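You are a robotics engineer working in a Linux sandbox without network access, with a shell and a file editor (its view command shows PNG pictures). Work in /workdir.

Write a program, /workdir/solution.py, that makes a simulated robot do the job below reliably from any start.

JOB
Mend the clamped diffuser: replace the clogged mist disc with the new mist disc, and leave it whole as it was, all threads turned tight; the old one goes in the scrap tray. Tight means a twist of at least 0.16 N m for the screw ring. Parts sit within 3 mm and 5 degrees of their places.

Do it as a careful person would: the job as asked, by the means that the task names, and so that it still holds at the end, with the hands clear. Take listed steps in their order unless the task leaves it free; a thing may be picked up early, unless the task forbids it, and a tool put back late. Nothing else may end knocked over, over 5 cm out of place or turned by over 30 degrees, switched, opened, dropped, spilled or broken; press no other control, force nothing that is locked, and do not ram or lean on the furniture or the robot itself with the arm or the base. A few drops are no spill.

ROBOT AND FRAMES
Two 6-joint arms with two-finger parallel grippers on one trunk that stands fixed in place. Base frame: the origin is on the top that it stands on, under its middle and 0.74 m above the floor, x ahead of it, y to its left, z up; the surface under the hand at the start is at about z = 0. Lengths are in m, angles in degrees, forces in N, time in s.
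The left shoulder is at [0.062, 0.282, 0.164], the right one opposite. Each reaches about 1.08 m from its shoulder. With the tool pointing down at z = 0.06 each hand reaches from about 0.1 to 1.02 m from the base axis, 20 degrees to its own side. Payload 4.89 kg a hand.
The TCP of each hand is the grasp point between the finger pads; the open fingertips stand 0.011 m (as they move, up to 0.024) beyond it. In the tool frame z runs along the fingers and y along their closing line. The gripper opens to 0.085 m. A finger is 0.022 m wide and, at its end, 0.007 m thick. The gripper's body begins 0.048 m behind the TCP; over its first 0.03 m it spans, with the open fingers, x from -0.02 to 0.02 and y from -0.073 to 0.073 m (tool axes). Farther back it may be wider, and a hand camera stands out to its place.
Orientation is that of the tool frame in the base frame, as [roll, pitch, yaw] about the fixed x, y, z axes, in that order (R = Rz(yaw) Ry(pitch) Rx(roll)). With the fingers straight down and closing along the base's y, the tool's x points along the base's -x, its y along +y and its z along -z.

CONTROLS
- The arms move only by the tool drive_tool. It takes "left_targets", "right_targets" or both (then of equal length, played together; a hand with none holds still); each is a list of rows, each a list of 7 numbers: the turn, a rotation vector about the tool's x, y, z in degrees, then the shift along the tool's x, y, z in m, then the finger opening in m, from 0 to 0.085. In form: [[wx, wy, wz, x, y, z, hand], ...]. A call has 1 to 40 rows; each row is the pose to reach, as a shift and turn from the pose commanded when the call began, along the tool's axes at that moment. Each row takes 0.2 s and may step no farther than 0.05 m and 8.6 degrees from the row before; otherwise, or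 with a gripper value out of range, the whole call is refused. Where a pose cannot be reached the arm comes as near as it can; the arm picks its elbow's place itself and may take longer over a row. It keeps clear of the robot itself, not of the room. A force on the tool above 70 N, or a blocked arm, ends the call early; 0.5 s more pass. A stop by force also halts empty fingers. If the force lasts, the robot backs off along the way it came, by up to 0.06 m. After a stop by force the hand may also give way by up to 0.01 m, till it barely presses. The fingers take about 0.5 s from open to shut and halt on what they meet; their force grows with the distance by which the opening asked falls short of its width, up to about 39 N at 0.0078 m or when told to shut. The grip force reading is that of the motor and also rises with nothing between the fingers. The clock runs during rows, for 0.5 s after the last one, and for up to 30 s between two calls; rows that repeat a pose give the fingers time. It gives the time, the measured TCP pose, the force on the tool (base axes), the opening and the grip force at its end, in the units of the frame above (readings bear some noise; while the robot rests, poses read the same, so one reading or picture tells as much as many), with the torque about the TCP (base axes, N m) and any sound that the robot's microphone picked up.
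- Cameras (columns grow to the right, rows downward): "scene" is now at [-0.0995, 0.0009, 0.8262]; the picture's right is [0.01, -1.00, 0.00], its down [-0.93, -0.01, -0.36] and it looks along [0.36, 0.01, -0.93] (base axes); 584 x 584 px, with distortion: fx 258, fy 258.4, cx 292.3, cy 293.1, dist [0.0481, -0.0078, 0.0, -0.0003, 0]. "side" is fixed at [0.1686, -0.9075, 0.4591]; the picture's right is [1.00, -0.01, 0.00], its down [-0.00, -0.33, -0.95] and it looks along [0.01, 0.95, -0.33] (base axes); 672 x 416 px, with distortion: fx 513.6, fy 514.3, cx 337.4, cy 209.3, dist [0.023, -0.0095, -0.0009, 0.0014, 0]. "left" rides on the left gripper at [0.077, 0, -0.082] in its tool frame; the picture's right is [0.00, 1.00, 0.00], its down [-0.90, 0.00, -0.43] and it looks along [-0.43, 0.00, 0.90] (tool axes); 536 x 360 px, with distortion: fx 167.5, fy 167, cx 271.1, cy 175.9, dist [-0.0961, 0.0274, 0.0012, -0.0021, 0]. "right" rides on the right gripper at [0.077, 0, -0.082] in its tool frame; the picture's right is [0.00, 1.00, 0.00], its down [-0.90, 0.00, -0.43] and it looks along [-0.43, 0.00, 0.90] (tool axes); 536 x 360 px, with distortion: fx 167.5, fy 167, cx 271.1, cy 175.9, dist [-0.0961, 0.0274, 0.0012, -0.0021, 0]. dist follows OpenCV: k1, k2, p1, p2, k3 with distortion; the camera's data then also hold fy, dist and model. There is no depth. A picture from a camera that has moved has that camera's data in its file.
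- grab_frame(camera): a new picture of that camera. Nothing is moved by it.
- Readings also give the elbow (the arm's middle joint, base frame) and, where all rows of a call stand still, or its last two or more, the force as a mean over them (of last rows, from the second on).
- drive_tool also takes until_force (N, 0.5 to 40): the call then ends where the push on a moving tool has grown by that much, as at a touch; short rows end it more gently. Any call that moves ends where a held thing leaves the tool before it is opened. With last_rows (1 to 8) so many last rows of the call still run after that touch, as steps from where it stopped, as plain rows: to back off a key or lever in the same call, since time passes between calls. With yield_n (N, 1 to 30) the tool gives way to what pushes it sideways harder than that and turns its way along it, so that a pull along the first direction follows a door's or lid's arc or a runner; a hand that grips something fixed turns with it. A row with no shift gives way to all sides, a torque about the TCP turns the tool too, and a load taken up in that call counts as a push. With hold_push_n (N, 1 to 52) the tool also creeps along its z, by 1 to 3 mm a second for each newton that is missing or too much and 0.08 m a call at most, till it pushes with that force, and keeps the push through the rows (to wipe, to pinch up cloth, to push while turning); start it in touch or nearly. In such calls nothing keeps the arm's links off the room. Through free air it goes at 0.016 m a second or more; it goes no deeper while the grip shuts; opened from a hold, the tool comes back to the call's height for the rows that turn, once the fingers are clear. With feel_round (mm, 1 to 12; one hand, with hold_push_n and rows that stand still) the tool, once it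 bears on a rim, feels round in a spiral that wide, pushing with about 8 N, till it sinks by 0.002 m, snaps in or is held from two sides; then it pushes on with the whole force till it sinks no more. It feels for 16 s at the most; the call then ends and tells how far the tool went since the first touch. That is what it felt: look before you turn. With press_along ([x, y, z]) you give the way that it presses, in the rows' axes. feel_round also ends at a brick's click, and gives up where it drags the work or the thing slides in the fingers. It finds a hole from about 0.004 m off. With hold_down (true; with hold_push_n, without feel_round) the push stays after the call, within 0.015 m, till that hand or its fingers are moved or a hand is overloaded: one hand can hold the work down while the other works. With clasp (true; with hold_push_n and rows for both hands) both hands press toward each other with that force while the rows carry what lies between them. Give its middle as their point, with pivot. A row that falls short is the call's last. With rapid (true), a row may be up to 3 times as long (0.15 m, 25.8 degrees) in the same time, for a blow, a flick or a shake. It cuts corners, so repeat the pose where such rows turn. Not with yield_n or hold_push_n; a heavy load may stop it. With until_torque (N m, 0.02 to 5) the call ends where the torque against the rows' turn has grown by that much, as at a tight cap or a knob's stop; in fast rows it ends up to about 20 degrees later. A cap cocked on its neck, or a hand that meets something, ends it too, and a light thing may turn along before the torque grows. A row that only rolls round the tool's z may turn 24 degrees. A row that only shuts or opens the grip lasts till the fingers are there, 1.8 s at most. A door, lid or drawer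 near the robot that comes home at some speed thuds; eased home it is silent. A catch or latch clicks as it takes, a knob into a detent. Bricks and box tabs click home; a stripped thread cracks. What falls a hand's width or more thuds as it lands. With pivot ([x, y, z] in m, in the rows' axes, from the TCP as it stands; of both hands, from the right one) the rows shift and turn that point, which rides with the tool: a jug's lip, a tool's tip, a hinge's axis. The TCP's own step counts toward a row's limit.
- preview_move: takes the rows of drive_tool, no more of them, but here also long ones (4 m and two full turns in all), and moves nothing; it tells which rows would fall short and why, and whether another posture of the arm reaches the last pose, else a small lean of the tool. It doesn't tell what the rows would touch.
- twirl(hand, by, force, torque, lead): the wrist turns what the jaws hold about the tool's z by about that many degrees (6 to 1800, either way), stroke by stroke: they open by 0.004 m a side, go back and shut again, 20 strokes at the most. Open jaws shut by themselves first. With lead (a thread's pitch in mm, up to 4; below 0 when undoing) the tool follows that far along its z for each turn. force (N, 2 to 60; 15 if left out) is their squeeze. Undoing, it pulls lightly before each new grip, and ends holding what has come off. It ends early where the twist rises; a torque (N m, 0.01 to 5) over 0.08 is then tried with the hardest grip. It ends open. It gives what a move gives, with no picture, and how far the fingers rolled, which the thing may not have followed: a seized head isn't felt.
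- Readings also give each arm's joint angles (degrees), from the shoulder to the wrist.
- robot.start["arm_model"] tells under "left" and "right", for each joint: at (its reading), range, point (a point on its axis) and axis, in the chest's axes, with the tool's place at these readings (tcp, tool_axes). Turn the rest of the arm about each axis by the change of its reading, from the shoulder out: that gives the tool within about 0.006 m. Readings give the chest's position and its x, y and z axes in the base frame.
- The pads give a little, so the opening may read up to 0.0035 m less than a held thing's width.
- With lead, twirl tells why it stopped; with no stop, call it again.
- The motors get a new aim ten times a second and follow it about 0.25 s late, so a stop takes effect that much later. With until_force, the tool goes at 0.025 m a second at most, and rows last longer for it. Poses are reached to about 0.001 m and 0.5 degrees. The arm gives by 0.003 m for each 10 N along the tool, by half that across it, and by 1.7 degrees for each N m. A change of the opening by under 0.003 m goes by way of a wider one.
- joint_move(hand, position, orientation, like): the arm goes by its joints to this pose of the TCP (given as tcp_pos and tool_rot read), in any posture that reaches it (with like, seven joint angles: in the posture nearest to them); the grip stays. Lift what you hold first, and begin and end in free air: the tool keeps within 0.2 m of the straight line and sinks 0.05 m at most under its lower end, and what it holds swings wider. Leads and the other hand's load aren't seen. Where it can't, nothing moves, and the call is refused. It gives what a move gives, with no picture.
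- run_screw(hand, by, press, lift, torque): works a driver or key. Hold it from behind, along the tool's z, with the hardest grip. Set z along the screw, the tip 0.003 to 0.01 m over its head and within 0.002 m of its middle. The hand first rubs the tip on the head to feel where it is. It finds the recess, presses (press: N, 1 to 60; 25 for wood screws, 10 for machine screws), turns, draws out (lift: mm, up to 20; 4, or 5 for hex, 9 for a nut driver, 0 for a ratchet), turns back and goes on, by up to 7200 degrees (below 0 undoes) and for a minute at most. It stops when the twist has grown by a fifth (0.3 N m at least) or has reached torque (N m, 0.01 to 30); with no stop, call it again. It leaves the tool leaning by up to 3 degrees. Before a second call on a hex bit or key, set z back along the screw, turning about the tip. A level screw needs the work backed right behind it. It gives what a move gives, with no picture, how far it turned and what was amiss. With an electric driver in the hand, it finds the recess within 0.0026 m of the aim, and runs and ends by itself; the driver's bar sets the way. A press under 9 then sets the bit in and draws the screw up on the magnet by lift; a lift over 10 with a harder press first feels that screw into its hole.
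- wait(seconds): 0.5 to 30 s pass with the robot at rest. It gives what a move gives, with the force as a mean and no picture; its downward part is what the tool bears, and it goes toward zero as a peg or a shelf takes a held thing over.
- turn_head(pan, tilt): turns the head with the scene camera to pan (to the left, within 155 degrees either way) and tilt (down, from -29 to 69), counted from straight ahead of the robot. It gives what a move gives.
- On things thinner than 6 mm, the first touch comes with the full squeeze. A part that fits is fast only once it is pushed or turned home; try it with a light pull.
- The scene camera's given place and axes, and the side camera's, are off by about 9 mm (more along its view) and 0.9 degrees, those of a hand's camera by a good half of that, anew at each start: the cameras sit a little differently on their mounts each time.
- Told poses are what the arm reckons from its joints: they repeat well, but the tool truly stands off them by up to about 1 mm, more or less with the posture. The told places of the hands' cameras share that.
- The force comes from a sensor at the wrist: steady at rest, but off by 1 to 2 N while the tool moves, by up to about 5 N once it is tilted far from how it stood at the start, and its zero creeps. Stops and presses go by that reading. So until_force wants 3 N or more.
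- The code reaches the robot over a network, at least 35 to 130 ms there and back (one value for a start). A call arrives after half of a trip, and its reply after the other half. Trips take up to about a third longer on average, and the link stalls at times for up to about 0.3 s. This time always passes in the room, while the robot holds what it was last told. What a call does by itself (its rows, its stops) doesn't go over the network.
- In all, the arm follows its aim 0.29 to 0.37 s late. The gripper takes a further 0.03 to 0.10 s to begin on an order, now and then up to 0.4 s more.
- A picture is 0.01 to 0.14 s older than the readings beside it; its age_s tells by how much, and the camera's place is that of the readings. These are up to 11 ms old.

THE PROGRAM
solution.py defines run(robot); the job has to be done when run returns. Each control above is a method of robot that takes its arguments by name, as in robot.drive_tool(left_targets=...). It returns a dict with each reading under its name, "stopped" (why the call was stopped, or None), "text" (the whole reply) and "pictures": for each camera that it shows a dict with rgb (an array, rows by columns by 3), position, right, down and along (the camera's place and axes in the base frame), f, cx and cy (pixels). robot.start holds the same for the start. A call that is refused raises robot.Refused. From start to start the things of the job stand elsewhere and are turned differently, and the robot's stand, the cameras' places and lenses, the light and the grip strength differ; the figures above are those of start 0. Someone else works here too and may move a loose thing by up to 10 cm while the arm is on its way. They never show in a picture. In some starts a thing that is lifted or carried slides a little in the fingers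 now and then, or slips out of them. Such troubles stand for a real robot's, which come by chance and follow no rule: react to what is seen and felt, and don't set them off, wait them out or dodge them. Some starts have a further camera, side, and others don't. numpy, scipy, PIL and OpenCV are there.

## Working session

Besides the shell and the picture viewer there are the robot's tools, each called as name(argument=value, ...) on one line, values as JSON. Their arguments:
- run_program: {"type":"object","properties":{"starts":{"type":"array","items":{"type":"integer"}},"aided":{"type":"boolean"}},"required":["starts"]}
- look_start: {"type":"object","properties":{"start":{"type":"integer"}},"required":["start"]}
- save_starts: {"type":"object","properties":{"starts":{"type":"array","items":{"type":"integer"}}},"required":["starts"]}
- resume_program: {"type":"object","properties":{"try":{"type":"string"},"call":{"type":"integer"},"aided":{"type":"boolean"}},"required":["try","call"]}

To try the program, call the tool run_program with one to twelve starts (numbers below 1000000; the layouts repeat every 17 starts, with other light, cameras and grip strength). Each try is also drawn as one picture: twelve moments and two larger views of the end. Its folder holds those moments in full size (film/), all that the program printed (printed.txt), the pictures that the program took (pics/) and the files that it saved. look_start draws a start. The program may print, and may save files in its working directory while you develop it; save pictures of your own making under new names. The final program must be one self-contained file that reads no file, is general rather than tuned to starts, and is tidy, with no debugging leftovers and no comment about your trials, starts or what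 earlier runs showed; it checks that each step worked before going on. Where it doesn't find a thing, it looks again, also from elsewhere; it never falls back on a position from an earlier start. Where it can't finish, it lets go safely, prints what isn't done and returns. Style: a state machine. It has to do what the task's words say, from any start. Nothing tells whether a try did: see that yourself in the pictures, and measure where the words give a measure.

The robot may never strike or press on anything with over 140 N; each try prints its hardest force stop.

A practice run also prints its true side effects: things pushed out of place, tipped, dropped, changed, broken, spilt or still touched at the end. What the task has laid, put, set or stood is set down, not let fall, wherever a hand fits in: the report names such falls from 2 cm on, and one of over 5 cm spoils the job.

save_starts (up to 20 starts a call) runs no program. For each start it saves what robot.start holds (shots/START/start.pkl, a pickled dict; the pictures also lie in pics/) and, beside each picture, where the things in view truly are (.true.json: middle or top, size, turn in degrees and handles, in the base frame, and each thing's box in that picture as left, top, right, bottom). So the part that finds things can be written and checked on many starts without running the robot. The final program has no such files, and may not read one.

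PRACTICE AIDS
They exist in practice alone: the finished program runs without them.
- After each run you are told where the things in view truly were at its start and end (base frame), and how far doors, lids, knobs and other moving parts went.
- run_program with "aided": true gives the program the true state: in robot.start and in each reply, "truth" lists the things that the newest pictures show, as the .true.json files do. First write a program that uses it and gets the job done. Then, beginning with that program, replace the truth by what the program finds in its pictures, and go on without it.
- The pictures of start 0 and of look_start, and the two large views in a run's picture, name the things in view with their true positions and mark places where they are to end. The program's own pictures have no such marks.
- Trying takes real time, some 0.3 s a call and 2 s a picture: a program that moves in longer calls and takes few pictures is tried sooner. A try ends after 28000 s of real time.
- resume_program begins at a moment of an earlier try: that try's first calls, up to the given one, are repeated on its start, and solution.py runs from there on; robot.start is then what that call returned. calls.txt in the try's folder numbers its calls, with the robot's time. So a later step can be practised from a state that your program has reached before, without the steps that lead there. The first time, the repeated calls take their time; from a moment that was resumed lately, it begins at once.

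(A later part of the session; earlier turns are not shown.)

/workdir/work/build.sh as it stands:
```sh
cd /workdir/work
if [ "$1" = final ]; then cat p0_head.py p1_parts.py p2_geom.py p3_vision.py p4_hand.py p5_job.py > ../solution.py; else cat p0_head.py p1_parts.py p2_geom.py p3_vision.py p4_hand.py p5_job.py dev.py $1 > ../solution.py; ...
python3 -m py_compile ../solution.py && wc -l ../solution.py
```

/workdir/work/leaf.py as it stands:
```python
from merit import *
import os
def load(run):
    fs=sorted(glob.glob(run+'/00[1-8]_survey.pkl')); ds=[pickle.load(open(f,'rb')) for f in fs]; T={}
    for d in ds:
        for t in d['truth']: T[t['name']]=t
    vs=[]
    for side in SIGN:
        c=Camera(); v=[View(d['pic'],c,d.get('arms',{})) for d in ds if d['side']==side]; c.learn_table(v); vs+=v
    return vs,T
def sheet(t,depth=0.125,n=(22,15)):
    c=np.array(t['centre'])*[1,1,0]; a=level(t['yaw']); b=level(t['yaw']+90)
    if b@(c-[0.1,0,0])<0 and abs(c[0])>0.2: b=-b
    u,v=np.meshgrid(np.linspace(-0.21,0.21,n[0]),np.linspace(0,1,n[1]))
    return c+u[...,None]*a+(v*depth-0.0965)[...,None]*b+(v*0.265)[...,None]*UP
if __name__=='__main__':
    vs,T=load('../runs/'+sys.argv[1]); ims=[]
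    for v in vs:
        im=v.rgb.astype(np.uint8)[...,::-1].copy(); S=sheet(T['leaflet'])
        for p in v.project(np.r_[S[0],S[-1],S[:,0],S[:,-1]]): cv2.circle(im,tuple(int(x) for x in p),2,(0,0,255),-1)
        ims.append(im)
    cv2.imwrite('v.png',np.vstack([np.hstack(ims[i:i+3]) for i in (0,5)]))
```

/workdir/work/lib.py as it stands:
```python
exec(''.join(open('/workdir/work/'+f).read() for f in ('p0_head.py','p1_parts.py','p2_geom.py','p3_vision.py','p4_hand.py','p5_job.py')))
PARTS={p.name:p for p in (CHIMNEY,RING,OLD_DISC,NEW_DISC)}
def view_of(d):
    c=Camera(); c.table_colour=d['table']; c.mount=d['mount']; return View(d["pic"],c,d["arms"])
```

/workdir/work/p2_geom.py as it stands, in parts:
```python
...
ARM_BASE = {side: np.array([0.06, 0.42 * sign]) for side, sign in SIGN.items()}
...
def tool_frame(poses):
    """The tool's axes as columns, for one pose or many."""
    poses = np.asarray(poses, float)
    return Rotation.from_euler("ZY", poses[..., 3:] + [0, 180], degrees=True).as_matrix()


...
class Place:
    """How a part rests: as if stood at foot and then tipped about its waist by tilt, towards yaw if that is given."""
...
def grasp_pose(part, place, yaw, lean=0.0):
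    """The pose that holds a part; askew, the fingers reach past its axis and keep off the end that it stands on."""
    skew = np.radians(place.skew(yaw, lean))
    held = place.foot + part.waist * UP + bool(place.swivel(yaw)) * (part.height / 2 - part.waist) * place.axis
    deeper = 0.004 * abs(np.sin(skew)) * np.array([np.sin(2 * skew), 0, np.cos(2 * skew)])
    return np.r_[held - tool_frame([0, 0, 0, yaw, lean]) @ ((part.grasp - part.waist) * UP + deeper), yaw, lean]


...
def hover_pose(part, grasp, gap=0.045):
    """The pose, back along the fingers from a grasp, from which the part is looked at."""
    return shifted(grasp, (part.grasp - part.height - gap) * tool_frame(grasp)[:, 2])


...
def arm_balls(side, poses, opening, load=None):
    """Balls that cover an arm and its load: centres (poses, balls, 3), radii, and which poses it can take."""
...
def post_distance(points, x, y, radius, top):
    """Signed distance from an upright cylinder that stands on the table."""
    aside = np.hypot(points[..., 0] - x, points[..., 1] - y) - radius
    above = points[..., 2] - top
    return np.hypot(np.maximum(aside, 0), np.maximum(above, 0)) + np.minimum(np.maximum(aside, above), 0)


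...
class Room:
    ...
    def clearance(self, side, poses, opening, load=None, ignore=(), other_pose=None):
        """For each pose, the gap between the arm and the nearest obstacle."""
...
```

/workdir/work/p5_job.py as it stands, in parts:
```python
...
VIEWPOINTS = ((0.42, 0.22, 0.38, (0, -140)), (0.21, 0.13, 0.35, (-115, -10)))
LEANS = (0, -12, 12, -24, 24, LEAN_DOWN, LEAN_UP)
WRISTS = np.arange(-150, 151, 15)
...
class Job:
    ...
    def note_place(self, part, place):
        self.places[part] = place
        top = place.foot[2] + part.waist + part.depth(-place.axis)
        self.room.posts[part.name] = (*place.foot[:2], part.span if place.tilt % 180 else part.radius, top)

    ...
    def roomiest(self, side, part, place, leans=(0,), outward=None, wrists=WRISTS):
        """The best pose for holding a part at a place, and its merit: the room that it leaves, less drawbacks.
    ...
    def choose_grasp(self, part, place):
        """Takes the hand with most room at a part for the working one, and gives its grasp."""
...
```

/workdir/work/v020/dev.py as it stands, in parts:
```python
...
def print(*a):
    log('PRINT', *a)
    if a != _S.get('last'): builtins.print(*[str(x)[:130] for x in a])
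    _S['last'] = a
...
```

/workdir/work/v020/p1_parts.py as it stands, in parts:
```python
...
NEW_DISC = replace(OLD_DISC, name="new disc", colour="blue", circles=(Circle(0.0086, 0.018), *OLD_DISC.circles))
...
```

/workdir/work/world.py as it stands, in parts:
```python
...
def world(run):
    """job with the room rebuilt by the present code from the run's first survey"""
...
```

```bash
cd /workdir/work; cat > pv.py <<'E'
from lib import *
import pickle,sys,re
np.set_printoptions(suppress=True,precision=3,linewidth=200)
for tag,side,pose,op,arms,t in pickle.load(open(sys.argv[1],'rb')):
    c,r,_=arm_balls(side,pose,op); c=c[0]
    b=post_distance(c[25:],*ARM_BASE['left'],0.076,0.1)-r[25:]; s=post_distance(c[25:],*ARM_BASE['left'],0.064,0.24)-r[25:]
    o,ro,_=arm_balls('left',pose if side=='left' else arms['left'],op); G=cdist(c[25:],o[0][:12])-r[25:,None]-ro[:12]
    print(tag,side,pose[3:],op,'base %d %.3f post %.3f upper %d %.3f'%(25+b.argmin(),b.min(),s.min(),25+G.min(1).argmin(),G.min()),re.sub(r'(left|right) hand|the arm would meet|and 0.0 degrees|would fall short|the last pose from here','',t)[:110])
E
python3 pv.py ../runs/023_start13/probe.pk
```

```text
own left [-84.  50.] 0.042 base 42 0.003 post 0.015 upper 40 0.032  : row 2, 3 (row 2:  the robot's body; short by 0.038 m ; no clear posture reaches )
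own left [-84.  50.] 0.032 base 42 0.004 post 0.016 upper 40 0.032  : row 2, 3 (row 2:  the robot's body; short by 0.038 m ; no clear posture reaches )
own left [-69.  50.] 0.042 base 42 0.009 post 0.021 upper 40 0.028  : row 3 (row 3:  the robot's body; short by 0.026 m ; no clear posture reaches )
own left [-69.  50.] 0.032 base 42 0.009 post 0.021 upper 40 0.028  : row 3 (row 3:  the robot's body; short by 0.026 m ; no clear posture reaches )
own left [-54.  50.] 0.042 base 42 0.015 post 0.027 upper 40 0.023  : row 3 (row 3:  the robot's body; short by 0.02 m ; no clear posture reaches ; it does with the tool turned 
own left [-54.  50.] 0.032 base 42 0.014 post 0.026 upper 40 0.023  : row 3 (row 3:  the robot's body; short by 0.02 m ; no clear posture reaches ; it does with the tool turned 
own left [-39.  50.] 0.042 base 46 0.010 post 0.022 upper 40 0.016  : row 3 (row 3:  the robot's body; short by 0.025 m ; no clear posture reaches )
own left [-39.  50.] 0.032 base 46 0.009 post 0.021 upper 40 0.016  : row 3 (row 3:  the robot's body; short by 0.025 m ; no clear posture reaches )
own left [-24.  50.] 0.042 base 46 0.003 post 0.015 upper 40 0.006  : row 1, 2, 3 (row 1:  the robot's body; short by 0.009 m and 4.0 degrees; no clear posture reaches )
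own left [-24.  50.] 0.032 base 46 0.004 post 0.016 upper 40 0.006  : row 1, 2, 3 (row 1:  the robot's body; short by 0.009 m and 4.0 degrees; no clear posture reaches )
own left [-84.  65.] 0.042 base 42 0.004 post 0.016 upper 40 0.063  : row 3 (row 3:  the robot's body; short by 0.023 m ; another posture of the arm reaches the last pose)
own left [-84.  65.] 0.032 base 42 0.005 post 0.017 upper 40 0.063  : row 3 (row 3:  the robot's body; short by 0.023 m ; another posture of the arm reaches the last pose)
own left [-69.  65.] 0.042 base 42 0.010 post 0.022 upper 40 0.063 every row is in reach
own left [-69.  65.] 0.032 base 42 0.010 post 0.022 upper 40 0.063 every row is in reach
own left [-54.  65.] 0.042 base 42 0.016 post 0.028 upper 40 0.060 every row is in reach
own left [-54.  65.] 0.032 base 42 0.014 post 0.026 upper 40 0.060 every row is in reach
own left [-39.  65.] 0.042 base 46 0.011 post 0.023 upper 40 0.054 every row is in reach
own left [-39.  65.] 0.032 base 46 0.010 post 0.022 upper 40 0.054 every row is in reach
own left [-24.  65.] 0.042 base 46 0.004 post 0.016 upper 40 0.044 every row is in reach
own left [-24.  65.] 0.032 base 46 0.005 post 0.017 upper 40 0.044 every row is in reach
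own left [111. -40.] 0.042 base 46 0.009 post 0.021 upper 41 0.036  : row 2, 3 (row 2:  the robot's body; short by 0.033 m ; no clear posture reaches )
own left [111. -40.] 0.032 base 46 0.008 post 0.020 upper 41 0.036  : row 2, 3 (row 2:  the robot's body; short by 0.033 m ; no clear posture reaches )
own left [126. -40.] 0.042 base 46 0.014 post 0.026 upper 41 0.031  : row 3 (row 3:  the robot's body; short by 0.023 m ; no clear posture reaches )
own left [126. -40.] 0.032 base 46 0.013 post 0.025 upper 41 0.031  : row 3 (row 3:  the robot's body; short by 0.023 m ; no clear posture reaches )
own left [141. -40.] 0.042 base 42 0.009 post 0.021 upper 41 0.025  : row 2, 3 (row 2:  the robot's body; short by 0.033 m ; no clear posture reaches )
own left [141. -40.] 0.032 base 42 0.008 post 0.020 upper 41 0.025  : row 2, 3 (row 2:  the robot's body; short by 0.033 m ; no clear posture reaches )
own left [ 96. -55.] 0.042 base 46 0.004 post 0.016 upper 41 0.065  : row 3 (row 3:  the robot's body; short by 0.028 m ; no clear posture reaches )
own left [ 96. -55.] 0.032 base 46 0.004 post 0.016 upper 41 0.065  : row 3 (row 3:  the robot's body; short by 0.028 m ; no clear posture reaches )
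own left [111. -55.] 0.042 base 46 0.010 post 0.022 upper 41 0.064  : row 3 (row 3:  the robot's body; short by 0.021 m ; no clear posture reaches ; it does with the tool turned
own left [111. -55.] 0.032 base 46 0.009 post 0.021 upper 41 0.064  : row 3 (row 3:  the robot's body; short by 0.021 m ; no clear posture reaches ; it does with the tool turned
own left [126. -55.] 0.042 base 46 0.016 post 0.028 upper 41 0.061 every row is in reach
own left [126. -55.] 0.032 base 46 0.014 post 0.026 upper 41 0.061 every row is in reach
own left [141. -55.] 0.042 base 42 0.010 post 0.022 upper 41 0.055  : row 3 (row 3:  the robot's body; short by 0.021 m ; no clear posture reaches ; it does with the tool turned
own left [141. -55.] 0.032 base 42 0.009 post 0.021 upper 41 0.055  : row 3 (row 3:  the robot's body; short by 0.021 m ; no clear posture reaches ; it does with the tool turned
95 right [96.  0.] 0.042 base 39 -0.018 post -0.025 upper 38 -0.027  : row 1, 2, 3 (row 1:  the other arm; short by 0.176 m and 27.0 degrees; no clear posture reaches )
95 right [96.  0.] 0.032 base 39 -0.018 post -0.025 upper 38 -0.027  : row 1, 2, 3 (row 1:  the other arm; short by 0.176 m and 27.0 degrees; no clear posture reaches )
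95 right [111.   0.] 0.042 base 39 -0.018 post -0.030 upper 38 -0.027  : row 1, 2, 3 (row 1:  the other arm; short by 0.176 m and 15.0 degrees; no clear posture reaches )
95 right [111.   0.] 0.032 base 39 -0.018 post -0.030 upper 38 -0.027  : row 1, 2, 3 (row 1:  the other arm; short by 0.176 m and 15.0 degrees; no clear posture reaches )
95 right [126.   0.] 0.042 base 39 -0.018 post -0.032 upper 38 -0.027  : row 1, 2, 3 (row 1:  the other arm; short by 0.176 m and 3.0 degrees; no clear posture reaches )
95 right [126.   0.] 0.032 base 39 -0.018 post -0.032 upper 38 -0.027  : row 1, 2, 3 (row 1:  the other arm; short by 0.176 m and 3.0 degrees; no clear posture reaches )
95 right [141.   0.] 0.042 base 39 -0.018 post -0.030 upper 38 -0.027  : row 1, 2, 3 (row 1:  the other arm; short by 0.176 m and 9.0 degrees; no clear posture reaches )
95 right [141.   0.] 0.032 base 39 -0.018 post -0.030 upper 38 -0.027  : row 1, 2, 3 (row 1:  the other arm; short by 0.176 m and 9.0 degrees; no clear posture reaches )
95 right [156.   0.] 0.042 base 39 -0.018 post -0.025 upper 38 -0.027  : row 1, 2, 3 (row 1:  the other arm; short by 0.176 m and 22.0 degrees; no clear posture reaches )
95 right [156.   0.] 0.032 base 39 -0.018 post -0.025 upper 38 -0.027  : row 1, 2, 3 (row 1:  the other arm; short by 0.176 m and 22.0 degrees; no clear posture reaches )
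95 right [ 96. -12.] 0.042 base 41 -0.011 post -0.009 upper 41 -0.008  : row 1, 2, 3 (row 1:  the other arm; short by 0.013 m and 2.0 degrees; no clear posture reaches )
95 right [ 96. -12.] 0.032 base 41 -0.011 post -0.009 upper 41 -0.008  : row 1, 2, 3 (row 1:  the other arm; short by 0.013 m and 2.0 degrees; no clear posture reaches )
95 right [111. -12.] 0.042 base 41 -0.011 post -0.010 upper 41 -0.007  : row 1, 2, 3 (row 1:  the other arm; short by 0.04 m and 4.0 degrees; no clear posture reaches )
95 right [111. -12.] 0.032 base 41 -0.011 post -0.010 upper 41 -0.007  : row 1, 2, 3 (row 1:  the other arm; short by 0.04 m and 4.0 degrees; no clear posture reaches )
95 right [126. -12.] 0.042 base 41 -0.011 post -0.011 upper 41 -0.006  : row 1, 2, 3 (row 1:  the other arm; short by 0.055 m and 3.0 degrees; no clear posture reaches )
95 right [126. -12.] 0.032 base 41 -0.011 post -0.011 upper 41 -0.006  : row 1, 2, 3 (row 1:  the other arm; short by 0.055 m and 3.0 degrees; no clear posture reaches )
95 right [141. -12.] 0.042 base 41 -0.011 post -0.010 upper 38 -0.007  : row 1, 2, 3 (row 1:  the other arm; short by 0.063 m and 5.0 degrees; no clear posture reaches )
95 right [141. -12.] 0.032 base 41 -0.011 post -0.010 upper 38 -0.007  : row 1, 2, 3 (row 1:  the other arm; short by 0.063 m and 5.0 degrees; no clear posture reaches )
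95 right [156. -12.] 0.042 base 41 -0.011 post -0.009 upper 38 -0.013  : row 1, 2, 3 (row 1:  the other arm; short by 0.148 m and 21.0 degrees; no clear posture reaches )
95 right [156. -12.] 0.032 base 41 -0.011 post -0.009 upper 38 -0.013  : row 1, 2, 3 (row 1:  the other arm; short by 0.148 m and 21.0 degrees; no clear posture reaches )
95 right [ 96. -24.] 0.042 base 46 0.000 post 0.010 upper 41 0.009  : row 2, 3 (row 2:  the robot's body; short by 0.038 m ; no clear posture reaches )
95 right [ 96. -24.] 0.032 base 46 0.001 post 0.010 upper 41 0.009  : row 2, 3 (row 2:  the robot's body; short by 0.038 m ; no clear posture reaches )
95 right [111. -24.] 0.042 base 41 0.003 post 0.010 upper 41 0.008  : row 2, 3 (row 2:  the robot's body; short by 0.035 m ; no clear posture reaches )
95 right [111. -24.] 0.032 base 41 0.003 post 0.010 upper 41 0.008  : row 2, 3 (row 2:  the robot's body; short by 0.035 m ; no clear posture reaches )
95 right [126. -24.] 0.042 base 41 0.003 post 0.011 upper 41 0.008  : row 1, 2, 3 (row 1:  the other arm; short by 0.041 m and 5.0 degrees; no clear posture reaches )
95 right [126. -24.] 0.032 base 41 0.003 post 0.011 upper 41 0.008  : row 1, 2, 3 (row 1:  the other arm; short by 0.041 m and 5.0 degrees; no clear posture reaches )
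95 right [141. -24.] 0.042 base 41 0.003 post 0.011 upper 41 0.006  : row 1, 2, 3 (row 1:  the other arm; short by 0.058 m and 7.0 degrees; no clear posture reaches )
95 right [141. -24.] 0.032 base 41 0.003 post 0.011 upper 41 0.006  : row 1, 2, 3 (row 1:  the other arm; short by 0.058 m and 7.0 degrees; no clear posture reaches )
95 right [156. -24.] 0.042 base 42 0.000 post 0.010 upper 38 0.002  : row 1, 2, 3 (row 1:  the other arm; short by 0.068 m and 11.0 degrees; no clear posture reaches )
95 right [156. -24.] 0.032 base 42 0.002 post 0.010 upper 38 0.002  : row 1, 2, 3 (row 1:  the other arm; short by 0.068 m and 11.0 degrees; no clear posture reaches )
95 right [ 96. -40.] 0.042 base 46 0.002 post 0.014 upper 41 0.036  : row 2, 3 (row 2:  the robot's body; short by 0.038 m ; no clear posture reaches )
95 right [ 96. -40.] 0.032 base 46 0.003 post 0.015 upper 41 0.036  : row 2, 3 (row 2:  the robot's body; short by 0.038 m ; no clear posture reaches )
95 right [111. -40.] 0.042 base 46 0.009 post 0.021 upper 41 0.034  : row 2, 3 (row 2:  the robot's body; short by 0.033 m ; no clear posture reaches )
95 right [111. -40.] 0.032 base 46 0.008 post 0.020 upper 41 0.034  : row 2, 3 (row 2:  the robot's body; short by 0.033 m ; no clear posture reaches )
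95 right [126. -40.] 0.042 base 46 0.014 post 0.026 upper 41 0.031  : row 3 (row 3:  the robot's body; short by 0.026 m ; no clear posture reaches )
95 right [126. -40.] 0.032 base 46 0.013 post 0.025 upper 41 0.031  : row 3 (row 3:  the robot's body; short by 0.026 m ; no clear posture reaches )
95 right [141. -40.] 0.042 base 42 0.009 post 0.021 upper 41 0.026  : row 1, 2, 3 (row 1:  the other arm; short by 0.052 m and 10.0 degrees; no clear posture reaches )
95 right [141. -40.] 0.032 base 42 0.008 post 0.020 upper 41 0.026  : row 1, 2, 3 (row 1:  the other arm; short by 0.052 m and 10.0 degrees; no clear posture reaches )
95 right [156. -40.] 0.042 base 42 0.003 post 0.015 upper 41 0.021  : row 1, 2, 3 (row 1:  the other arm; short by 0.073 m and 16.0 degrees; no clear posture reaches )
95 right [156. -40.] 0.032 base 42 0.003 post 0.015 upper 41 0.021  : row 1, 2, 3 (row 1:  the other arm; short by 0.073 m and 16.0 degrees; no clear posture reaches )
95 right [-84.  12.] 0.042 base 39 -0.002 post -0.039 upper 40 -0.062  : row 1, 2, 3 (row 1:  the other arm; short by 0.01 m and 3.0 degrees; no clear posture reaches )
95 right [-84.  12.] 0.032 base 39 -0.002 post -0.039 upper 40 -0.062  : row 1, 2, 3 (row 1:  the other arm; short by 0.01 m and 3.0 degrees; no clear posture reaches )
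95 right [-69.  12.] 0.042 base 39 -0.000 post -0.051 upper 40 -0.052  : row 1, 2, 3 (row 1:  the other arm; short by 0.046 m and 10.0 degrees; no clear posture reaches )
95 right [-69.  12.] 0.032 base 39 -0.000 post -0.051 upper 40 -0.052  : row 1, 2, 3 (row 1:  the other arm; short by 0.046 m and 10.0 degrees; no clear posture reaches )
95 right [-54.  12.] 0.042 base 39 0.000 post -0.056 upper 40 -0.038  : row 1, 2, 3 (row 1:  the other arm; short by 0.057 m and 9.0 degrees; no clear posture reaches )
95 right [-54.  12.] 0.032 base 39 0.000 post -0.056 upper 40 -0.038  : row 1, 2, 3 (row 1:  the other arm; short by 0.057 m and 9.0 degrees; no clear posture reaches )
95 right [-39.  12.] 0.042 base 39 -0.000 post -0.051 upper 40 -0.024  : row 1, 2, 3 (row 1:  the other arm; short by 0.141 m and 14.0 degrees; no clear posture reaches )
95 right [-39.  12.] 0.032 base 39 -0.000 post -0.051 upper 40 -0.024  : row 1, 2, 3 (row 1:  the other arm; short by 0.141 m and 14.0 degrees; no clear posture reaches )
95 right [-24.  12.] 0.042 base 39 -0.002 post -0.039 upper 38 -0.013  : row 1, 2, 3 (row 1:  the other arm; short by 0.158 m and 10.0 degrees; no clear posture reaches )
95 right [-24.  12.] 0.032 base 39 -0.002 post -0.039 upper 38 -0.013  : row 1, 2, 3 (row 1:  the other arm; short by 0.158 m and 10.0 degrees; no clear posture reaches )
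95 right [-84.  24.] 0.042 base 42 0.000 post -0.021 upper 40 -0.040  : row 2, 3 (row 2:  the other arm; short by 0.069 m ; no clear posture reaches )
95 right [-84.  24.] 0.032 base 42 0.001 post -0.021 upper 40 -0.040  : row 2, 3 (row 2:  the other arm; short by 0.069 m ; no clear posture reaches )
95 right [-69.  24.] 0.042 base 42 0.006 post -0.025 upper 40 -0.036  : row 2, 3 (row 2:  the other arm; short by 0.068 m ; no clear posture reaches )
95 right [-69.  24.] 0.032 base 42 0.006 post -0.025 upper 40 -0.036  : row 2, 3 (row 2:  the other arm; short by 0.068 m ; no clear posture reaches )
95 right [-54.  24.] 0.042 base 42 0.012 post -0.026 upper 40 -0.031  : row 1, 2, 3 (row 1:  the other arm; short by 0.043 m and 8.0 degrees; no clear posture reaches )
95 right [-54.  24.] 0.032 base 42 0.011 post -0.026 upper 40 -0.031  : row 1, 2, 3 (row 1:  the other arm; short by 0.043 m and 8.0 degrees; no clear posture reaches )
95 right [-39.  24.] 0.042 base 46 0.007 post -0.025 upper 40 -0.024  : row 1, 2, 3 (row 1:  the other arm; short by 0.058 m and 8.0 degrees; no clear posture reaches )
95 right [-39.  24.] 0.032 base 46 0.006 post -0.025 upper 40 -0.024  : row 1, 2, 3 (row 1:  the other arm; short by 0.058 m and 8.0 degrees; no clear posture reaches )
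95 right [-24.  24.] 0.042 base 46 0.000 post -0.021 upper 40 -0.017  : row 1, 2, 3 (row 1:  the other arm; short by 0.07 m and 8.0 degrees; no clear posture reaches )
95 right [-24.  24.] 0.032 base 46 0.002 post -0.021 upper 40 -0.017  : row 1, 2, 3 (row 1:  the other arm; short by 0.07 m and 8.0 degrees; no clear posture reaches )
95 right [-84.  50.] 0.042 base 42 0.003 post 0.015 upper 40 0.025  : row 2, 3 (row 2:  the robot's body; short by 0.036 m ; no clear posture reaches )
95 right [-84.  50.] 0.032 base 42 0.004 post 0.016 upper 40 0.025  : row 2, 3 (row 2:  the robot's body; short by 0.036 m ; no clear posture reaches )
95 right [-69.  50.] 0.042 base 42 0.009 post 0.021 upper 40 0.023  : row 3 (row 3:  the robot's body; short by 0.025 m ; no clear posture reaches )
95 right [-69.  50.] 0.032 base 42 0.009 post 0.021 upper 40 0.023  : row 3 (row 3:  the robot's body; short by 0.025 m ; no clear posture reaches )
95 right [-54.  50.] 0.042 base 42 0.015 post 0.027 upper 40 0.019  : row 3 (row 3:  the robot's body; short by 0.02 m ; no clear posture reaches ; it does with the tool turned 
95 right [-54.  50.] 0.032 base 42 0.014 post 0.026 upper 40 0.019  : row 3 (row 3:  the robot's body; short by 0.02 m ; no clear posture reaches ; it does with the tool turned 
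95 right [-39.  50.] 0.042 base 46 0.010 post 0.022 upper 40 0.014  : row 1, 2, 3 (row 1:  the other arm; short by 0.048 m and 12.0 degrees; no clear posture reaches )
95 right [-39.  50.] 0.032 base 46 0.009 post 0.021 upper 40 0.014  : row 1, 2, 3 (row 1:  the other arm; short by 0.048 m and 12.0 degrees; no clear posture reaches )
95 right [-24.  50.] 0.042 base 46 0.003 post 0.015 upper 40 0.007  : row 1, 2, 3 (row 1:  the other arm; short by 0.074 m and 16.0 degrees; no clear posture reaches )
95 right [-24.  50.] 0.032 base 46 0.004 post 0.016 upper 40 0.007  : row 1, 2, 3 (row 1:  the other arm; short by 0.074 m and 16.0 degrees; no clear posture reaches )
145 right [96.  0.] 0.042 base 39 -0.018 post -0.025 upper 41 0.015  : row 1, 2, 3 (row 1:  the other arm; short by 0.014 m and 2.0 degrees; no clear posture reaches )
145 right [96.  0.] 0.032 base 39 -0.018 post -0.025 upper 41 0.015  : row 1, 2, 3 (row 1:  the other arm; short by 0.014 m and 2.0 degrees; no clear posture reaches )
145 right [111.   0.] 0.042 base 39 -0.018 post -0.030 upper 41 0.016  : row 2, 3 (row 2:  the other arm; short by 0.102 m ; no clear posture reaches )
145 right [111.   0.] 0.032 base 39 -0.018 post -0.030 upper 41 0.016  : row 2, 3 (row 2:  the other arm; short by 0.102 m ; no clear posture reaches )
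145 right [126.   0.] 0.042 base 39 -0.018 post -0.032 upper 38 0.018  : row 1, 2, 3 (row 1:  the other arm; short by 0.004 m ; no clear posture reaches )
145 right [126.   0.] 0.032 base 39 -0.018 post -0.032 upper 38 0.018  : row 1, 2, 3 (row 1:  the other arm; short by 0.004 m ; no clear posture reaches )
145 right [141.   0.] 0.042 base 39 -0.018 post -0.030 upper 38 0.018  : row 1, 2, 3 (row 1:  the other arm; short by 0.01 m and 1.0 degrees; no clear posture reaches )
145 right [141.   0.] 0.032 base 39 -0.018 post -0.030 upper 38 0.018  : row 1, 2, 3 (row 1:  the other arm; short by 0.01 m and 1.0 degrees; no clear posture reaches )
145 right [156.   0.] 0.042 base 39 -0.018 post -0.025 upper 38 0.018  : row 1, 2, 3 (row 1:  the other arm; short by 0.024 m and 3.0 degrees; no clear posture reaches )
145 right [156.   0.] 0.032 base 39 -0.018 post -0.025 upper 38 0.018  : row 1, 2, 3 (row 1:  the other arm; short by 0.024 m and 3.0 degrees; no clear posture reaches )
145 right [ 96. -12.] 0.042 base 41 -0.011 post -0.009 upper 41 0.031  : row 2, 3 (row 2:  the other arm; short by 0.065 m ; no clear posture reaches )
145 right [ 96. -12.] 0.032 base 41 -0.011 post -0.009 upper 41 0.031  : row 2, 3 (row 2:  the other arm; short by 0.065 m ; no clear posture reaches )
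145 right [111. -12.] 0.042 base 41 -0.011 post -0.010 upper 41 0.031  : row 2, 3 (row 2:  the other arm; short by 0.058 m ; no clear posture reaches )
145 right [111. -12.] 0.032 base 41 -0.011 post -0.010 upper 41 0.031  : row 2, 3 (row 2:  the other arm; short by 0.058 m ; no clear posture reaches )
145 right [126. -12.] 0.042 base 41 -0.011 post -0.011 upper 41 0.032  : row 2, 3 (row 2:  the other arm; short by 0.063 m ; no clear posture reaches )
145 right [126. -12.] 0.032 base 41 -0.011 post -0.011 upper 41 0.032  : row 2, 3 (row 2:  the other arm; short by 0.063 m ; no clear posture reaches )
145 right [141. -12.] 0.042 base 41 -0.011 post -0.010 upper 41 0.034  : row 2, 3 (row 2:  the other arm; short by 0.067 m ; no clear posture reaches )
145 right [141. -12.] 0.032 base 41 -0.011 post -0.010 upper 41 0.034  : row 2, 3 (row 2:  the other arm; short by 0.067 m ; no clear posture reaches )
145 right [156. -12.] 0.042 base 41 -0.011 post -0.009 upper 38 0.036  : row 1, 2, 3 (row 1:  the other arm; short by 0.005 m and 1.0 degrees; no clear posture reaches )
145 right [156. -12.] 0.032 base 41 -0.011 post -0.009 upper 38 0.036  : row 1, 2, 3 (row 1:  the other arm; short by 0.005 m and 1.0 degrees; no clear posture reaches )
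145 right [ 96. -24.] 0.042 base 46 0.000 post 0.010 upper 41 0.050  : row 2, 3 (row 2:  the robot's body; short by 0.039 m ; no clear posture reaches )
145 right [ 96. -24.] 0.032 base 46 0.001 post 0.010 upper 41 0.050  : row 2, 3 (row 2:  the robot's body; short by 0.039 m ; no clear posture reaches )
145 right [111. -24.] 0.042 base 41 0.003 post 0.010 upper 41 0.050  : row 2, 3 (row 2:  the robot's body; short by 0.036 m ; no clear posture reaches )
145 right [111. -24.] 0.032 base 41 0.003 post 0.010 upper 41 0.050  : row 2, 3 (row 2:  the robot's body; short by 0.036 m ; no clear posture reaches )
145 right [126. -24.] 0.042 base 41 0.003 post 0.011 upper 41 0.050  : row 2, 3 (row 2:  the robot's body; short by 0.033 m ; no clear posture reaches )
145 right [126. -24.] 0.032 base 41 0.003 post 0.011 upper 41 0.050  : row 2, 3 (row 2:  the robot's body; short by 0.033 m ; no clear posture reaches )
145 right [141. -24.] 0.042 base 41 0.003 post 0.011 upper 41 0.049  : row 2, 3 (row 2:  the robot's body; short by 0.036 m ; no clear posture reaches )
145 right [141. -24.] 0.032 base 41 0.003 post 0.011 upper 41 0.049  : row 2, 3 (row 2:  the robot's body; short by 0.036 m ; no clear posture reaches )
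145 right [156. -24.] 0.042 base 42 0.000 post 0.010 upper 41 0.047  : row 2, 3 (row 2:  the robot's body; short by 0.039 m ; no clear posture reaches )
145 right [156. -24.] 0.032 base 42 0.002 post 0.010 upper 41 0.047  : row 2, 3 (row 2:  the robot's body; short by 0.039 m ; no clear posture reaches )
145 right [ 96. -40.] 0.042 base 46 0.002 post 0.014 upper 41 0.078  : row 2, 3 (row 2:  the robot's body; short by 0.038 m ; no clear posture reaches )
145 right [ 96. -40.] 0.032 base 46 0.003 post 0.015 upper 41 0.078  : row 2, 3 (row 2:  the robot's body; short by 0.038 m ; no clear posture reaches )
145 right [111. -40.] 0.042 base 46 0.009 post 0.021 upper 41 0.078  : row 2, 3 (row 2:  the robot's body; short by 0.033 m ; no clear posture reaches )
145 right [111. -40.] 0.032 base 46 0.008 post 0.020 upper 41 0.078  : row 2, 3 (row 2:  the robot's body; short by 0.033 m ; no clear posture reaches )
145 right [126. -40.] 0.042 base 46 0.014 post 0.026 upper 41 0.076  : row 3 (row 3:  the robot's body; short by 0.025 m ; no clear posture reaches )
145 right [126. -40.] 0.032 base 46 0.013 post 0.025 upper 41 0.076  : row 3 (row 3:  the robot's body; short by 0.025 m ; no clear posture reaches )
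145 right [141. -40.] 0.042 base 42 0.009 post 0.021 upper 41 0.072  : row 2, 3 (row 2:  the robot's body; short by 0.033 m ; no clear posture reaches )
145 right [141. -40.] 0.032 base 42 0.008 post 0.020 upper 41 0.072  : row 2, 3 (row 2:  the robot's body; short by 0.033 m ; no clear posture reaches )
145 right [156. -40.] 0.042 base 42 0.003 post 0.015 upper 41 0.066  : row 2, 3 (row 2:  the robot's body; short by 0.038 m ; no clear posture reaches )
145 right [156. -40.] 0.032 base 42 0.003 post 0.015 upper 41 0.066  : row 2, 3 (row 2:  the robot's body; short by 0.038 m ; no clear posture reaches )
145 right [-84.  12.] 0.042 base 39 -0.002 post -0.039 upper 40 -0.023  : row 2, 3 (row 2:  the other arm; short by 0.09 m ; no clear posture reaches )
145 right [-84.  12.] 0.032 base 39 -0.002 post -0.039 upper 40 -0.023  : row 2, 3 (row 2:  the other arm; short by 0.09 m ; no clear posture reaches )
145 right [-69.  12.] 0.042 base 39 -0.000 post -0.051 upper 40 -0.021  : row 2, 3 (row 2:  the other arm; short by 0.089 m ; no clear posture reaches )
145 right [-69.  12.] 0.032 base 39 -0.000 post -0.051 upper 40 -0.021  : row 2, 3 (row 2:  the other arm; short by 0.089 m ; no clear posture reaches )
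145 right [-54.  12.] 0.042 base 39 0.000 post -0.056 upper 40 -0.012  : row 2, 3 (row 2:  the other arm; short by 0.09 m ; no clear posture reaches )
145 right [-54.  12.] 0.032 base 39 0.000 post -0.056 upper 40 -0.012  : row 2, 3 (row 2:  the other arm; short by 0.09 m ; no clear posture reaches )
145 right [-39.  12.] 0.042 base 39 -0.000 post -0.051 upper 40 0.000  : row 2, 3 (row 2:  the other arm; short by 0.088 m ; no clear posture reaches )
145 right [-39.  12.] 0.032 base 39 -0.000 post -0.051 upper 40 0.000  : row 2, 3 (row 2:  the other arm; short by 0.088 m ; no clear posture reaches )
145 right [-24.  12.] 0.042 base 39 -0.002 post -0.039 upper 40 0.015  : row 1, 2, 3 (row 1:  the other arm; short by 0.008 m ; no clear posture reaches )
145 right [-24.  12.] 0.032 base 39 -0.002 post -0.039 upper 40 0.015  : row 1, 2, 3 (row 1:  the other arm; short by 0.008 m ; no clear posture reaches )
145 right [-84.  24.] 0.042 base 42 0.000 post -0.021 upper 40 0.005  : row 2, 3 (row 2:  the other arm; short by 0.049 m ; no clear posture reaches )
145 right [-84.  24.] 0.032 base 42 0.001 post -0.021 upper 40 0.005  : row 2, 3 (row 2:  the other arm; short by 0.049 m ; no clear posture reaches )
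145 right [-69.  24.] 0.042 base 42 0.006 post -0.025 upper 40 0.006  : row 2, 3 (row 2:  the other arm; short by 0.044 m ; no clear posture reaches )
145 right [-69.  24.] 0.032 base 42 0.006 post -0.025 upper 40 0.006  : row 2, 3 (row 2:  the other arm; short by 0.044 m ; no clear posture reaches )
145 right [-54.  24.] 0.042 base 42 0.012 post -0.026 upper 40 0.009  : row 2, 3 (row 2:  the other arm; short by 0.047 m ; no clear posture reaches )
145 right [-54.  24.] 0.032 base 42 0.011 post -0.026 upper 40 0.009  : row 2, 3 (row 2:  the other arm; short by 0.047 m ; no clear posture reaches )
145 right [-39.  24.] 0.042 base 46 0.007 post -0.025 upper 40 0.014  : row 2, 3 (row 2:  the other arm; short by 0.05 m ; no clear posture reaches )
145 right [-39.  24.] 0.032 base 46 0.006 post -0.025 upper 40 0.014  : row 2, 3 (row 2:  the other arm; short by 0.05 m ; no clear posture reaches )
145 right [-24.  24.] 0.042 base 46 0.000 post -0.021 upper 40 0.020  : row 2, 3 (row 2:  the other arm; short by 0.047 m ; no clear posture reaches )
145 right [-24.  24.] 0.032 base 46 0.002 post -0.021 upper 40 0.020  : row 2, 3 (row 2:  the other arm; short by 0.047 m ; no clear posture reaches )
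145 right [-84.  50.] 0.042 base 42 0.003 post 0.015 upper 40 0.070  : row 2, 3 (row 2:  the robot's body; short by 0.038 m ; no clear posture reaches )
145 right [-84.  50.] 0.032 base 42 0.004 post 0.016 upper 40 0.070  : row 2, 3 (row 2:  the robot's body; short by 0.038 m ; no clear posture reaches )
145 right [-69.  50.] 0.042 base 42 0.009 post 0.021 upper 40 0.070  : row 3 (row 3:  the robot's body; short by 0.026 m ; no clear posture reaches )
145 right [-69.  50.] 0.032 base 42 0.009 post 0.021 upper 40 0.070  : row 3 (row 3:  the robot's body; short by 0.026 m ; no clear posture reaches )
145 right [-54.  50.] 0.042 base 42 0.015 post 0.027 upper 40 0.067  : row 3 (row 3:  the robot's body; short by 0.021 m ; no clear posture reaches )
145 right [-54.  50.] 0.032 base 42 0.014 post 0.026 upper 40 0.067  : row 3 (row 3:  the robot's body; short by 0.021 m ; no clear posture reaches )
145 right [-39.  50.] 0.042 base 46 0.010 post 0.022 upper 40 0.063  : row 3 (row 3:  the robot's body; short by 0.027 m ; no clear posture reaches )
145 right [-39.  50.] 0.032 base 46 0.009 post 0.021 upper 40 0.063  : row 3 (row 3:  the robot's body; short by 0.027 m ; no clear posture reaches )
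145 right [-24.  50.] 0.042 base 46 0.003 post 0.015 upper 40 0.057  : row 2, 3 (row 2:  the robot's body; short by 0.039 m ; no clear posture reaches )
145 right [-24.  50.] 0.032 base 46 0.004 post 0.016 upper 40 0.057  : row 2, 3 (row 2:  the robot's body; short by 0.039 m ; no clear posture reaches )
```

```bash
cd /workdir/work; sed -i 's/^LEANS = (0, -12, 12, -24, 24, LEAN_DOWN, LEAN_UP)/LEANS = (0, -12, 12, -24, 24, LEAN_DOWN, LEAN_UP, 65)/' p5_job.py; python3 - <<'E'
from world import *
j,vs,T=world('../runs/021_start13'); pl=Place(np.array([0.1143,0.3457,0.001])); j.note_place(NEW_DISC,pl)
for k in range(4):
    pose=j.choose_grasp(NEW_DISC,pl); print(pose,j.chosen,j.roomiest(j.chosen[0],NEW_DISC,pl,LEANS,j.chosen[1])[1]); j.hands[j.chosen[0]].unreached.append(pose)
for lean in (50,65):
    p=grasp_pose(NEW_DISC,pl,-54,lean); F=tool_frame(p); print(lean,p, (p[:3]+0.0235*F[:,2]-0.011*F[:,0]),(p[:3]+0.0235*F[:,2]+0.011*F[:,0]), j.room.clearance('left',[p,hover_pose(NEW_DISC,p)],0.042,None,['new disc']))
E
```

```text
[  0.124   0.332   0.028 -53.84   50.   ] ('left', 95) -0.2244721987138537
[  0.124   0.332   0.028 -53.84   50.   ] ('left', 95) -0.2704721987138537
[  0.125   0.33    0.022 -53.84   65.   ] ('left', 95) -0.29010017766063095
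[  0.124   0.332   0.028 -53.84   50.   ] ('left', 95) -0.3224721987138537
50 [  0.124   0.332   0.028 -54.     50.   ] [0.118 0.341 0.004] [0.109 0.353 0.021] [-0.008  0.014]
65 [  0.125   0.33    0.022 -54.     65.   ] [0.116 0.344 0.002] [0.11  0.351 0.022] [-0.007  0.003]
```

```bash
cd /workdir/work; sh build.sh
```

```text
1491 ../solution.py
```

run_program(starts=[13,0,1,7,8,10,12,14,15,16,30,39], aided=true)

```text
start 13: the program ran to its end; ended at 546 s after 169 calls; force stops 0; side effects: none; picture: runs/024_start13/film.png
truly, at the start (base frame, m): mist disc middle [0.063, 0.273, 0.009], turned -20.0 degrees; diffuser chimney middle [0.12, 0.05, 0.108], turned -90.0 degrees; scrap tray top [0.17, -0.23, 0.004], turned -94.0 degrees; kitchen roll middle [0.51, 0.36, 0.115], turned -50.0 degrees; leaflet middle [0.393, -0.024, 0.133], turned -84.0 degrees
truly, at the end (base frame, m): mist disc middle [0.12, 0.049, 0.089], turned -18.0 degrees; screw ring middle [0.12, 0.05, 0.09], turned -106.0 degrees; diffuser chimney middle [0.121, 0.05, 0.108], turned -90.0 degrees; clogged mist disc middle [0.171, -0.23, 0.013], turned -158.0 degrees; scrap tray top [0.17, -0.23, 0.004], turned -94.0 degrees; kitchen roll middle [0.51, 0.36, 0.115], turned -50.0 degrees; bean tin middle [0.1, -1.07, 0.025], turned -82.0 degrees
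The diffuser is mended.

start 0: the program ran to its end; ended at 535 s after 168 calls; force stops 0; side effects: none; picture: runs/024_start0/film.png
truly, at the start (base frame, m): mist disc middle [0.049, 0.184, 0.009], turned -109.0 degrees; diffuser chimney middle [0.12, 0.05, 0.108], turned -90.0 degrees; scrap tray top [0.17, -0.23, 0.004], turned -94.0 degrees; kitchen roll middle [0.51, 0.36, 0.115], turned -50.0 degrees; leaflet middle [0.377, -0.037, 0.133], turned -88.0 degrees
truly, at the end (base frame, m): mist disc middle [0.12, 0.051, 0.089], turned -137.0 degrees; screw ring middle [0.12, 0.05, 0.09], turned -99.0 degrees; diffuser chimney middle [0.12, 0.05, 0.108], turned -90.0 degrees; clogged mist disc middle [0.168, -0.234, 0.013], turned -159.0 degrees; scrap tray top [0.17, -0.231, 0.004], turned -94.0 degrees; kitchen roll middle [0.51, 0.36, 0.115], turned -50.0 degrees; bean tin middle [0.1, -1.07, 0.025], turned -82.0 degrees
The diffuser is mended.

start 1: the program ran to its end; ended at 545 s after 167 calls; force stops 0; side effects: none; picture: runs/024_start1/film.png
truly, at the start (base frame, m): mist disc middle [0.211, 0.233, 0.009], turned 60.0 degrees; screw ring middle [0.12, 0.05, 0.09], turned -90.0 degrees; diffuser chimney middle [0.12, 0.05, 0.108], turned -90.0 degrees; scrap tray top [0.17, -0.23, 0.004], turned -94.0 degrees; kitchen roll middle [0.51, 0.36, 0.115], turned -50.0 degrees; leaflet middle [0.428, 0.007, 0.133], turned -105.0 degrees
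truly, at the end (base frame, m): mist disc middle [0.119, 0.05, 0.089], turned 44.0 degrees; screw ring middle [0.12, 0.05, 0.09], turned -107.0 degrees; diffuser chimney middle [0.12, 0.05, 0.108], turned -90.0 degrees; clogged mist disc middle [0.165, -0.232, 0.013], turned -144.0 degrees; scrap tray top [0.171, -0.23, 0.004], turned -94.0 degrees; kitchen roll middle [0.51, 0.36, 0.115], turned -50.0 degrees; bean tin middle [0.1, -1.07, 0.025], turned -82.0 degrees
The diffuser is mended.

start 7: the program ran to its end; ended at 592 s after 173 calls; force stops 0; side effects: none; picture: runs/024_start7/film.png
truly, at the start (base frame, m): mist disc middle [0.181, 0.289, 0.009], turned 125.0 degrees; diffuser chimney middle [0.12, 0.15, 0.108], turned -90.0 degrees; scrap tray top [0.17, -0.13, 0.004], turned -94.0 degrees; kitchen roll middle [0.51, 0.46, 0.115], turned -50.0 degrees; leaflet middle [0.385, 0.023, 0.133], turned -94.0 degrees; scrap tray middle [0.17, -0.13, 0.013], turned -94.0 degrees
truly, at the end (base frame, m): mist disc middle [0.12, 0.15, 0.089], turned 111.0 degrees; screw ring middle [0.12, 0.15, 0.09], turned 26.0 degrees; diffuser chimney middle [0.12, 0.15, 0.108], turned -90.0 degrees; clogged mist disc middle [0.168, -0.128, 0.013], turned -136.0 degrees; scrap tray top [0.17, -0.13, 0.004], turned -94.0 degrees; kitchen roll middle [0.51, 0.46, 0.115], turned -50.0 degrees; bean tin middle [0.1, -0.97, 0.025], turned -82.0 degrees
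The diffuser is mended.

start 8: the program ran to its end; ended at 530 s after 169 calls; force stops 0; side effects: none; picture: runs/024_start8/film.png
truly, at the start (base frame, m): mist disc middle [0.108, 0.187, 0.009], turned 56.0 degrees; diffuser chimney middle [0.12, 0.05, 0.108], turned -90.0 degrees; scrap tray top [0.17, -0.23, 0.004], turned -94.0 degrees; kitchen roll middle [0.51, 0.36, 0.115], turned -50.0 degrees; leaflet middle [0.413, 0.041, 0.133], turned -85.0 degrees
truly, at the end (base frame, m): mist disc middle [0.12, 0.05, 0.089], turned 50.0 degrees; screw ring middle [0.12, 0.05, 0.09], turned -104.0 degrees; diffuser chimney middle [0.121, 0.049, 0.108], turned -91.0 degrees; clogged mist disc middle [0.17, -0.233, 0.013], turned -159.0 degrees; scrap tray top [0.17, -0.231, 0.004], turned -94.0 degrees; kitchen roll middle [0.51, 0.36, 0.115], turned -50.0 degrees; bean tin middle [0.1, -1.07, 0.025], turned -82.0 degrees
The diffuser is mended.

start 10: the program ran to its end; ended at 548 s after 172 calls; force stops 0; side effects: none; picture: runs/024_start10/film.png
truly, at the start (base frame, m): mist disc middle [0.076, 0.237, 0.009], turned -123.0 degrees; screw ring middle [0.07, 0.1, 0.09], turned -90.0 degrees; diffuser chimney middle [0.07, 0.1, 0.108], turned -90.0 degrees; scrap tray top [0.12, -0.18, 0.004], turned -94.0 degrees; leaflet middle [0.409, 0.035, 0.133], turned -90.0 degrees; kitchen roll middle [0.46, 0.41, 0.115], turned -50.0 degrees
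truly, at the end (base frame, m): mist disc middle [0.069, 0.1, 0.089], turned -95.0 degrees; screw ring middle [0.07, 0.1, 0.09], turned 46.0 degrees; diffuser chimney middle [0.07, 0.099, 0.108], turned -91.0 degrees; clogged mist disc middle [0.119, -0.181, 0.013], turned -113.0 degrees; scrap tray top [0.12, -0.18, 0.004], turned -94.0 degrees; kitchen roll middle [0.46, 0.41, 0.115], turned -50.0 degrees; bean tin middle [0.05, -1.02, 0.025], turned -82.0 degrees
The diffuser is mended.

start 12: the program ran to its end; ended at 585 s after 182 calls; force stops 0; side effects: none; picture: runs/024_start12/film.png
truly, at the start (base frame, m): mist disc middle [0.171, 0.174, 0.009], turned 77.0 degrees; screw ring middle [0.07, 0.1, 0.09], turned -90.0 degrees; diffuser chimney middle [0.07, 0.1, 0.108], turned -90.0 degrees; clogged mist disc middle [0.07, 0.1, 0.089], turned -90.0 degrees; scrap tray top [0.12, -0.18, 0.004], turned -94.0 degrees; kitchen roll middle [0.46, 0.41, 0.115], turned -50.0 degrees; leaflet middle [0.369, -0.016, 0.133], turned -85.0 degrees
truly, at the end (base frame, m): mist disc middle [0.07, 0.1, 0.089], turned 35.0 degrees; screw ring middle [0.07, 0.1, 0.09], turned 56.0 degrees; diffuser chimney middle [0.07, 0.1, 0.108], turned -90.0 degrees; clogged mist disc middle [0.122, -0.18, 0.013], turned -121.0 degrees; scrap tray top [0.12, -0.181, 0.004], turned -94.0 degrees; kitchen roll middle [0.46, 0.41, 0.115], turned -50.0 degrees; bean tin middle [0.05, -1.02, 0.025], turned -82.0 degrees
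The diffuser is mended.

start 14: the program ran to its end; ended at 528 s after 167 calls; force stops 0; side effects: none; picture: runs/024_start14/film.png
truly, at the start (base frame, m): mist disc middle [0.154, 0.218, 0.009], turned -180.0 degrees; screw ring middle [0.12, 0.05, 0.09], turned -90.0 degrees; diffuser chimney middle [0.12, 0.05, 0.108], turned -90.0 degrees; clogged mist disc middle [0.12, 0.05, 0.089], turned -90.0 degrees; scrap tray top [0.17, -0.23, 0.004], turned -94.0 degrees; kitchen roll middle [0.51, 0.36, 0.115], turned -50.0 degrees; leaflet middle [0.394, 0.027, 0.133], turned -91.0 degrees
truly, at the end (base frame, m): mist disc middle [0.121, 0.05, 0.089], turned 162.0 degrees; screw ring middle [0.12, 0.05, 0.09], turned -109.0 degrees; diffuser chimney middle [0.121, 0.049, 0.108], turned -90.0 degrees; clogged mist disc middle [0.167, -0.229, 0.013], turned -144.0 degrees; scrap tray top [0.17, -0.23, 0.004], turned -94.0 degrees; kitchen roll middle [0.51, 0.36, 0.115], turned -50.0 degrees; bean tin middle [0.1, -1.07, 0.025], turned -82.0 degrees
The diffuser is mended.

start 15: the program ran to its end; ended at 530 s after 167 calls; force stops 0; side effects: none; picture: runs/024_start15/film.png
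truly, at the start (base frame, m): mist disc middle [0.01, 0.231, 0.009], turned -70.0 degrees; screw ring middle [0.12, 0.05, 0.09], turned -90.0 degrees; diffuser chimney middle [0.12, 0.05, 0.108], turned -90.0 degrees; clogged mist disc middle [0.12, 0.05, 0.089], turned -90.0 degrees; scrap tray top [0.17, -0.23, 0.004], turned -94.0 degrees; kitchen roll middle [0.51, 0.36, 0.115], turned -50.0 degrees; leaflet middle [0.427, -0.046, 0.133], turned -106.0 degrees
truly, at the end (base frame, m): mist disc middle [0.12, 0.05, 0.089], turned -101.0 degrees; screw ring middle [0.12, 0.05, 0.09], turned -109.0 degrees; diffuser chimney middle [0.12, 0.048, 0.108], turned -90.0 degrees; clogged mist disc middle [0.171, -0.238, 0.013], turned -144.0 degrees; scrap tray top [0.17, -0.23, 0.004], turned -94.0 degrees; kitchen roll middle [0.51, 0.36, 0.115], turned -50.0 degrees; bean tin middle [0.1, -1.07, 0.025], turned -82.0 degrees
The diffuser is mended.

start 16: the program ran to its end; ended at 593 s after 202 calls; force stops 0; side effects: none; picture: runs/024_start16/film.png
truly, at the start (base frame, m): mist disc middle [0.243, 0.233, 0.009], turned -71.0 degrees; screw ring middle [0.12, 0.05, 0.09], turned -90.0 degrees; diffuser chimney middle [0.12, 0.05, 0.108], turned -90.0 degrees; clogged mist disc middle [0.12, 0.05, 0.089], turned -90.0 degrees; scrap tray top [0.17, -0.23, 0.004], turned -94.0 degrees; kitchen roll middle [0.51, 0.36, 0.115], turned -50.0 degrees; leaflet middle [0.466, -0.058, 0.133], turned -89.0 degrees
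truly, at the end (base frame, m): mist disc middle [0.12, 0.05, 0.089], turned -82.0 degrees; screw ring middle [0.12, 0.05, 0.09], turned -105.0 degrees; diffuser chimney middle [0.119, 0.05, 0.108], turned -90.0 degrees; clogged mist disc middle [0.168, -0.229, 0.013], turned -54.0 degrees; scrap tray top [0.17, -0.23, 0.004], turned -94.0 degrees; kitchen roll middle [0.51, 0.36, 0.115], turned -50.0 degrees; bean tin middle [0.1, -1.07, 0.025], turned -82.0 degrees
The diffuser is mended.

start 30: the program ran to its end; ended at 595 s after 184 calls; force stops 0; side effects: none; picture: runs/024_start30/film.png
truly, at the start (base frame, m): mist disc middle [0.063, 0.273, 0.009], turned -20.0 degrees; diffuser chimney middle [0.12, 0.05, 0.108], turned -90.0 degrees; scrap tray top [0.17, -0.23, 0.004], turned -94.0 degrees; kitchen roll middle [0.51, 0.36, 0.115], turned -50.0 degrees; leaflet middle [0.393, -0.024, 0.133], turned -84.0 degrees
truly, at the end (base frame, m): mist disc middle [0.12, 0.05, 0.089], turned -17.0 degrees; screw ring middle [0.12, 0.05, 0.09], turned -99.0 degrees; diffuser chimney middle [0.119, 0.049, 0.108], turned -90.0 degrees; clogged mist disc middle [0.17, -0.234, 0.013], turned -144.0 degrees; scrap tray top [0.17, -0.23, 0.004], turned -94.0 degrees
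The diffuser is mended.

start 39: the program ran to its end; ended at 561 s after 186 calls; force stops 1, the hardest at 70 N; side effects: none; picture: runs/024_start39/film.png
truly, at the start (base frame, m): mist disc middle [0.133, 0.311, 0.009], turned -174.0 degrees; diffuser chimney middle [0.07, 0.15, 0.108], turned -90.0 degrees; clogged mist disc middle [0.07, 0.15, 0.089], turned -90.0 degrees; scrap tray top [0.12, -0.13, 0.004], turned -94.0 degrees; kitchen roll middle [0.46, 0.46, 0.115], turned -50.0 degrees
truly, at the end (base frame, m): mist disc middle [0.07, 0.149, 0.089], turned 91.0 degrees; screw ring middle [0.07, 0.15, 0.09], turned 20.0 degrees; diffuser chimney middle [0.07, 0.149, 0.108], turned -127.0 degrees; clogged mist disc middle [0.12, -0.133, 0.013], turned -162.0 degrees; scrap tray top [0.12, -0.13, 0.004], turned -94.0 degrees; kitchen roll middle [0.46, 0.46, 0.115], turned -50.0 degrees; bean tin middle [0.05, -0.97, 0.025], turned -82.0 degrees
While taking off the chimney: the chimney slipped out of the fingers.
The diffuser is mended.
```

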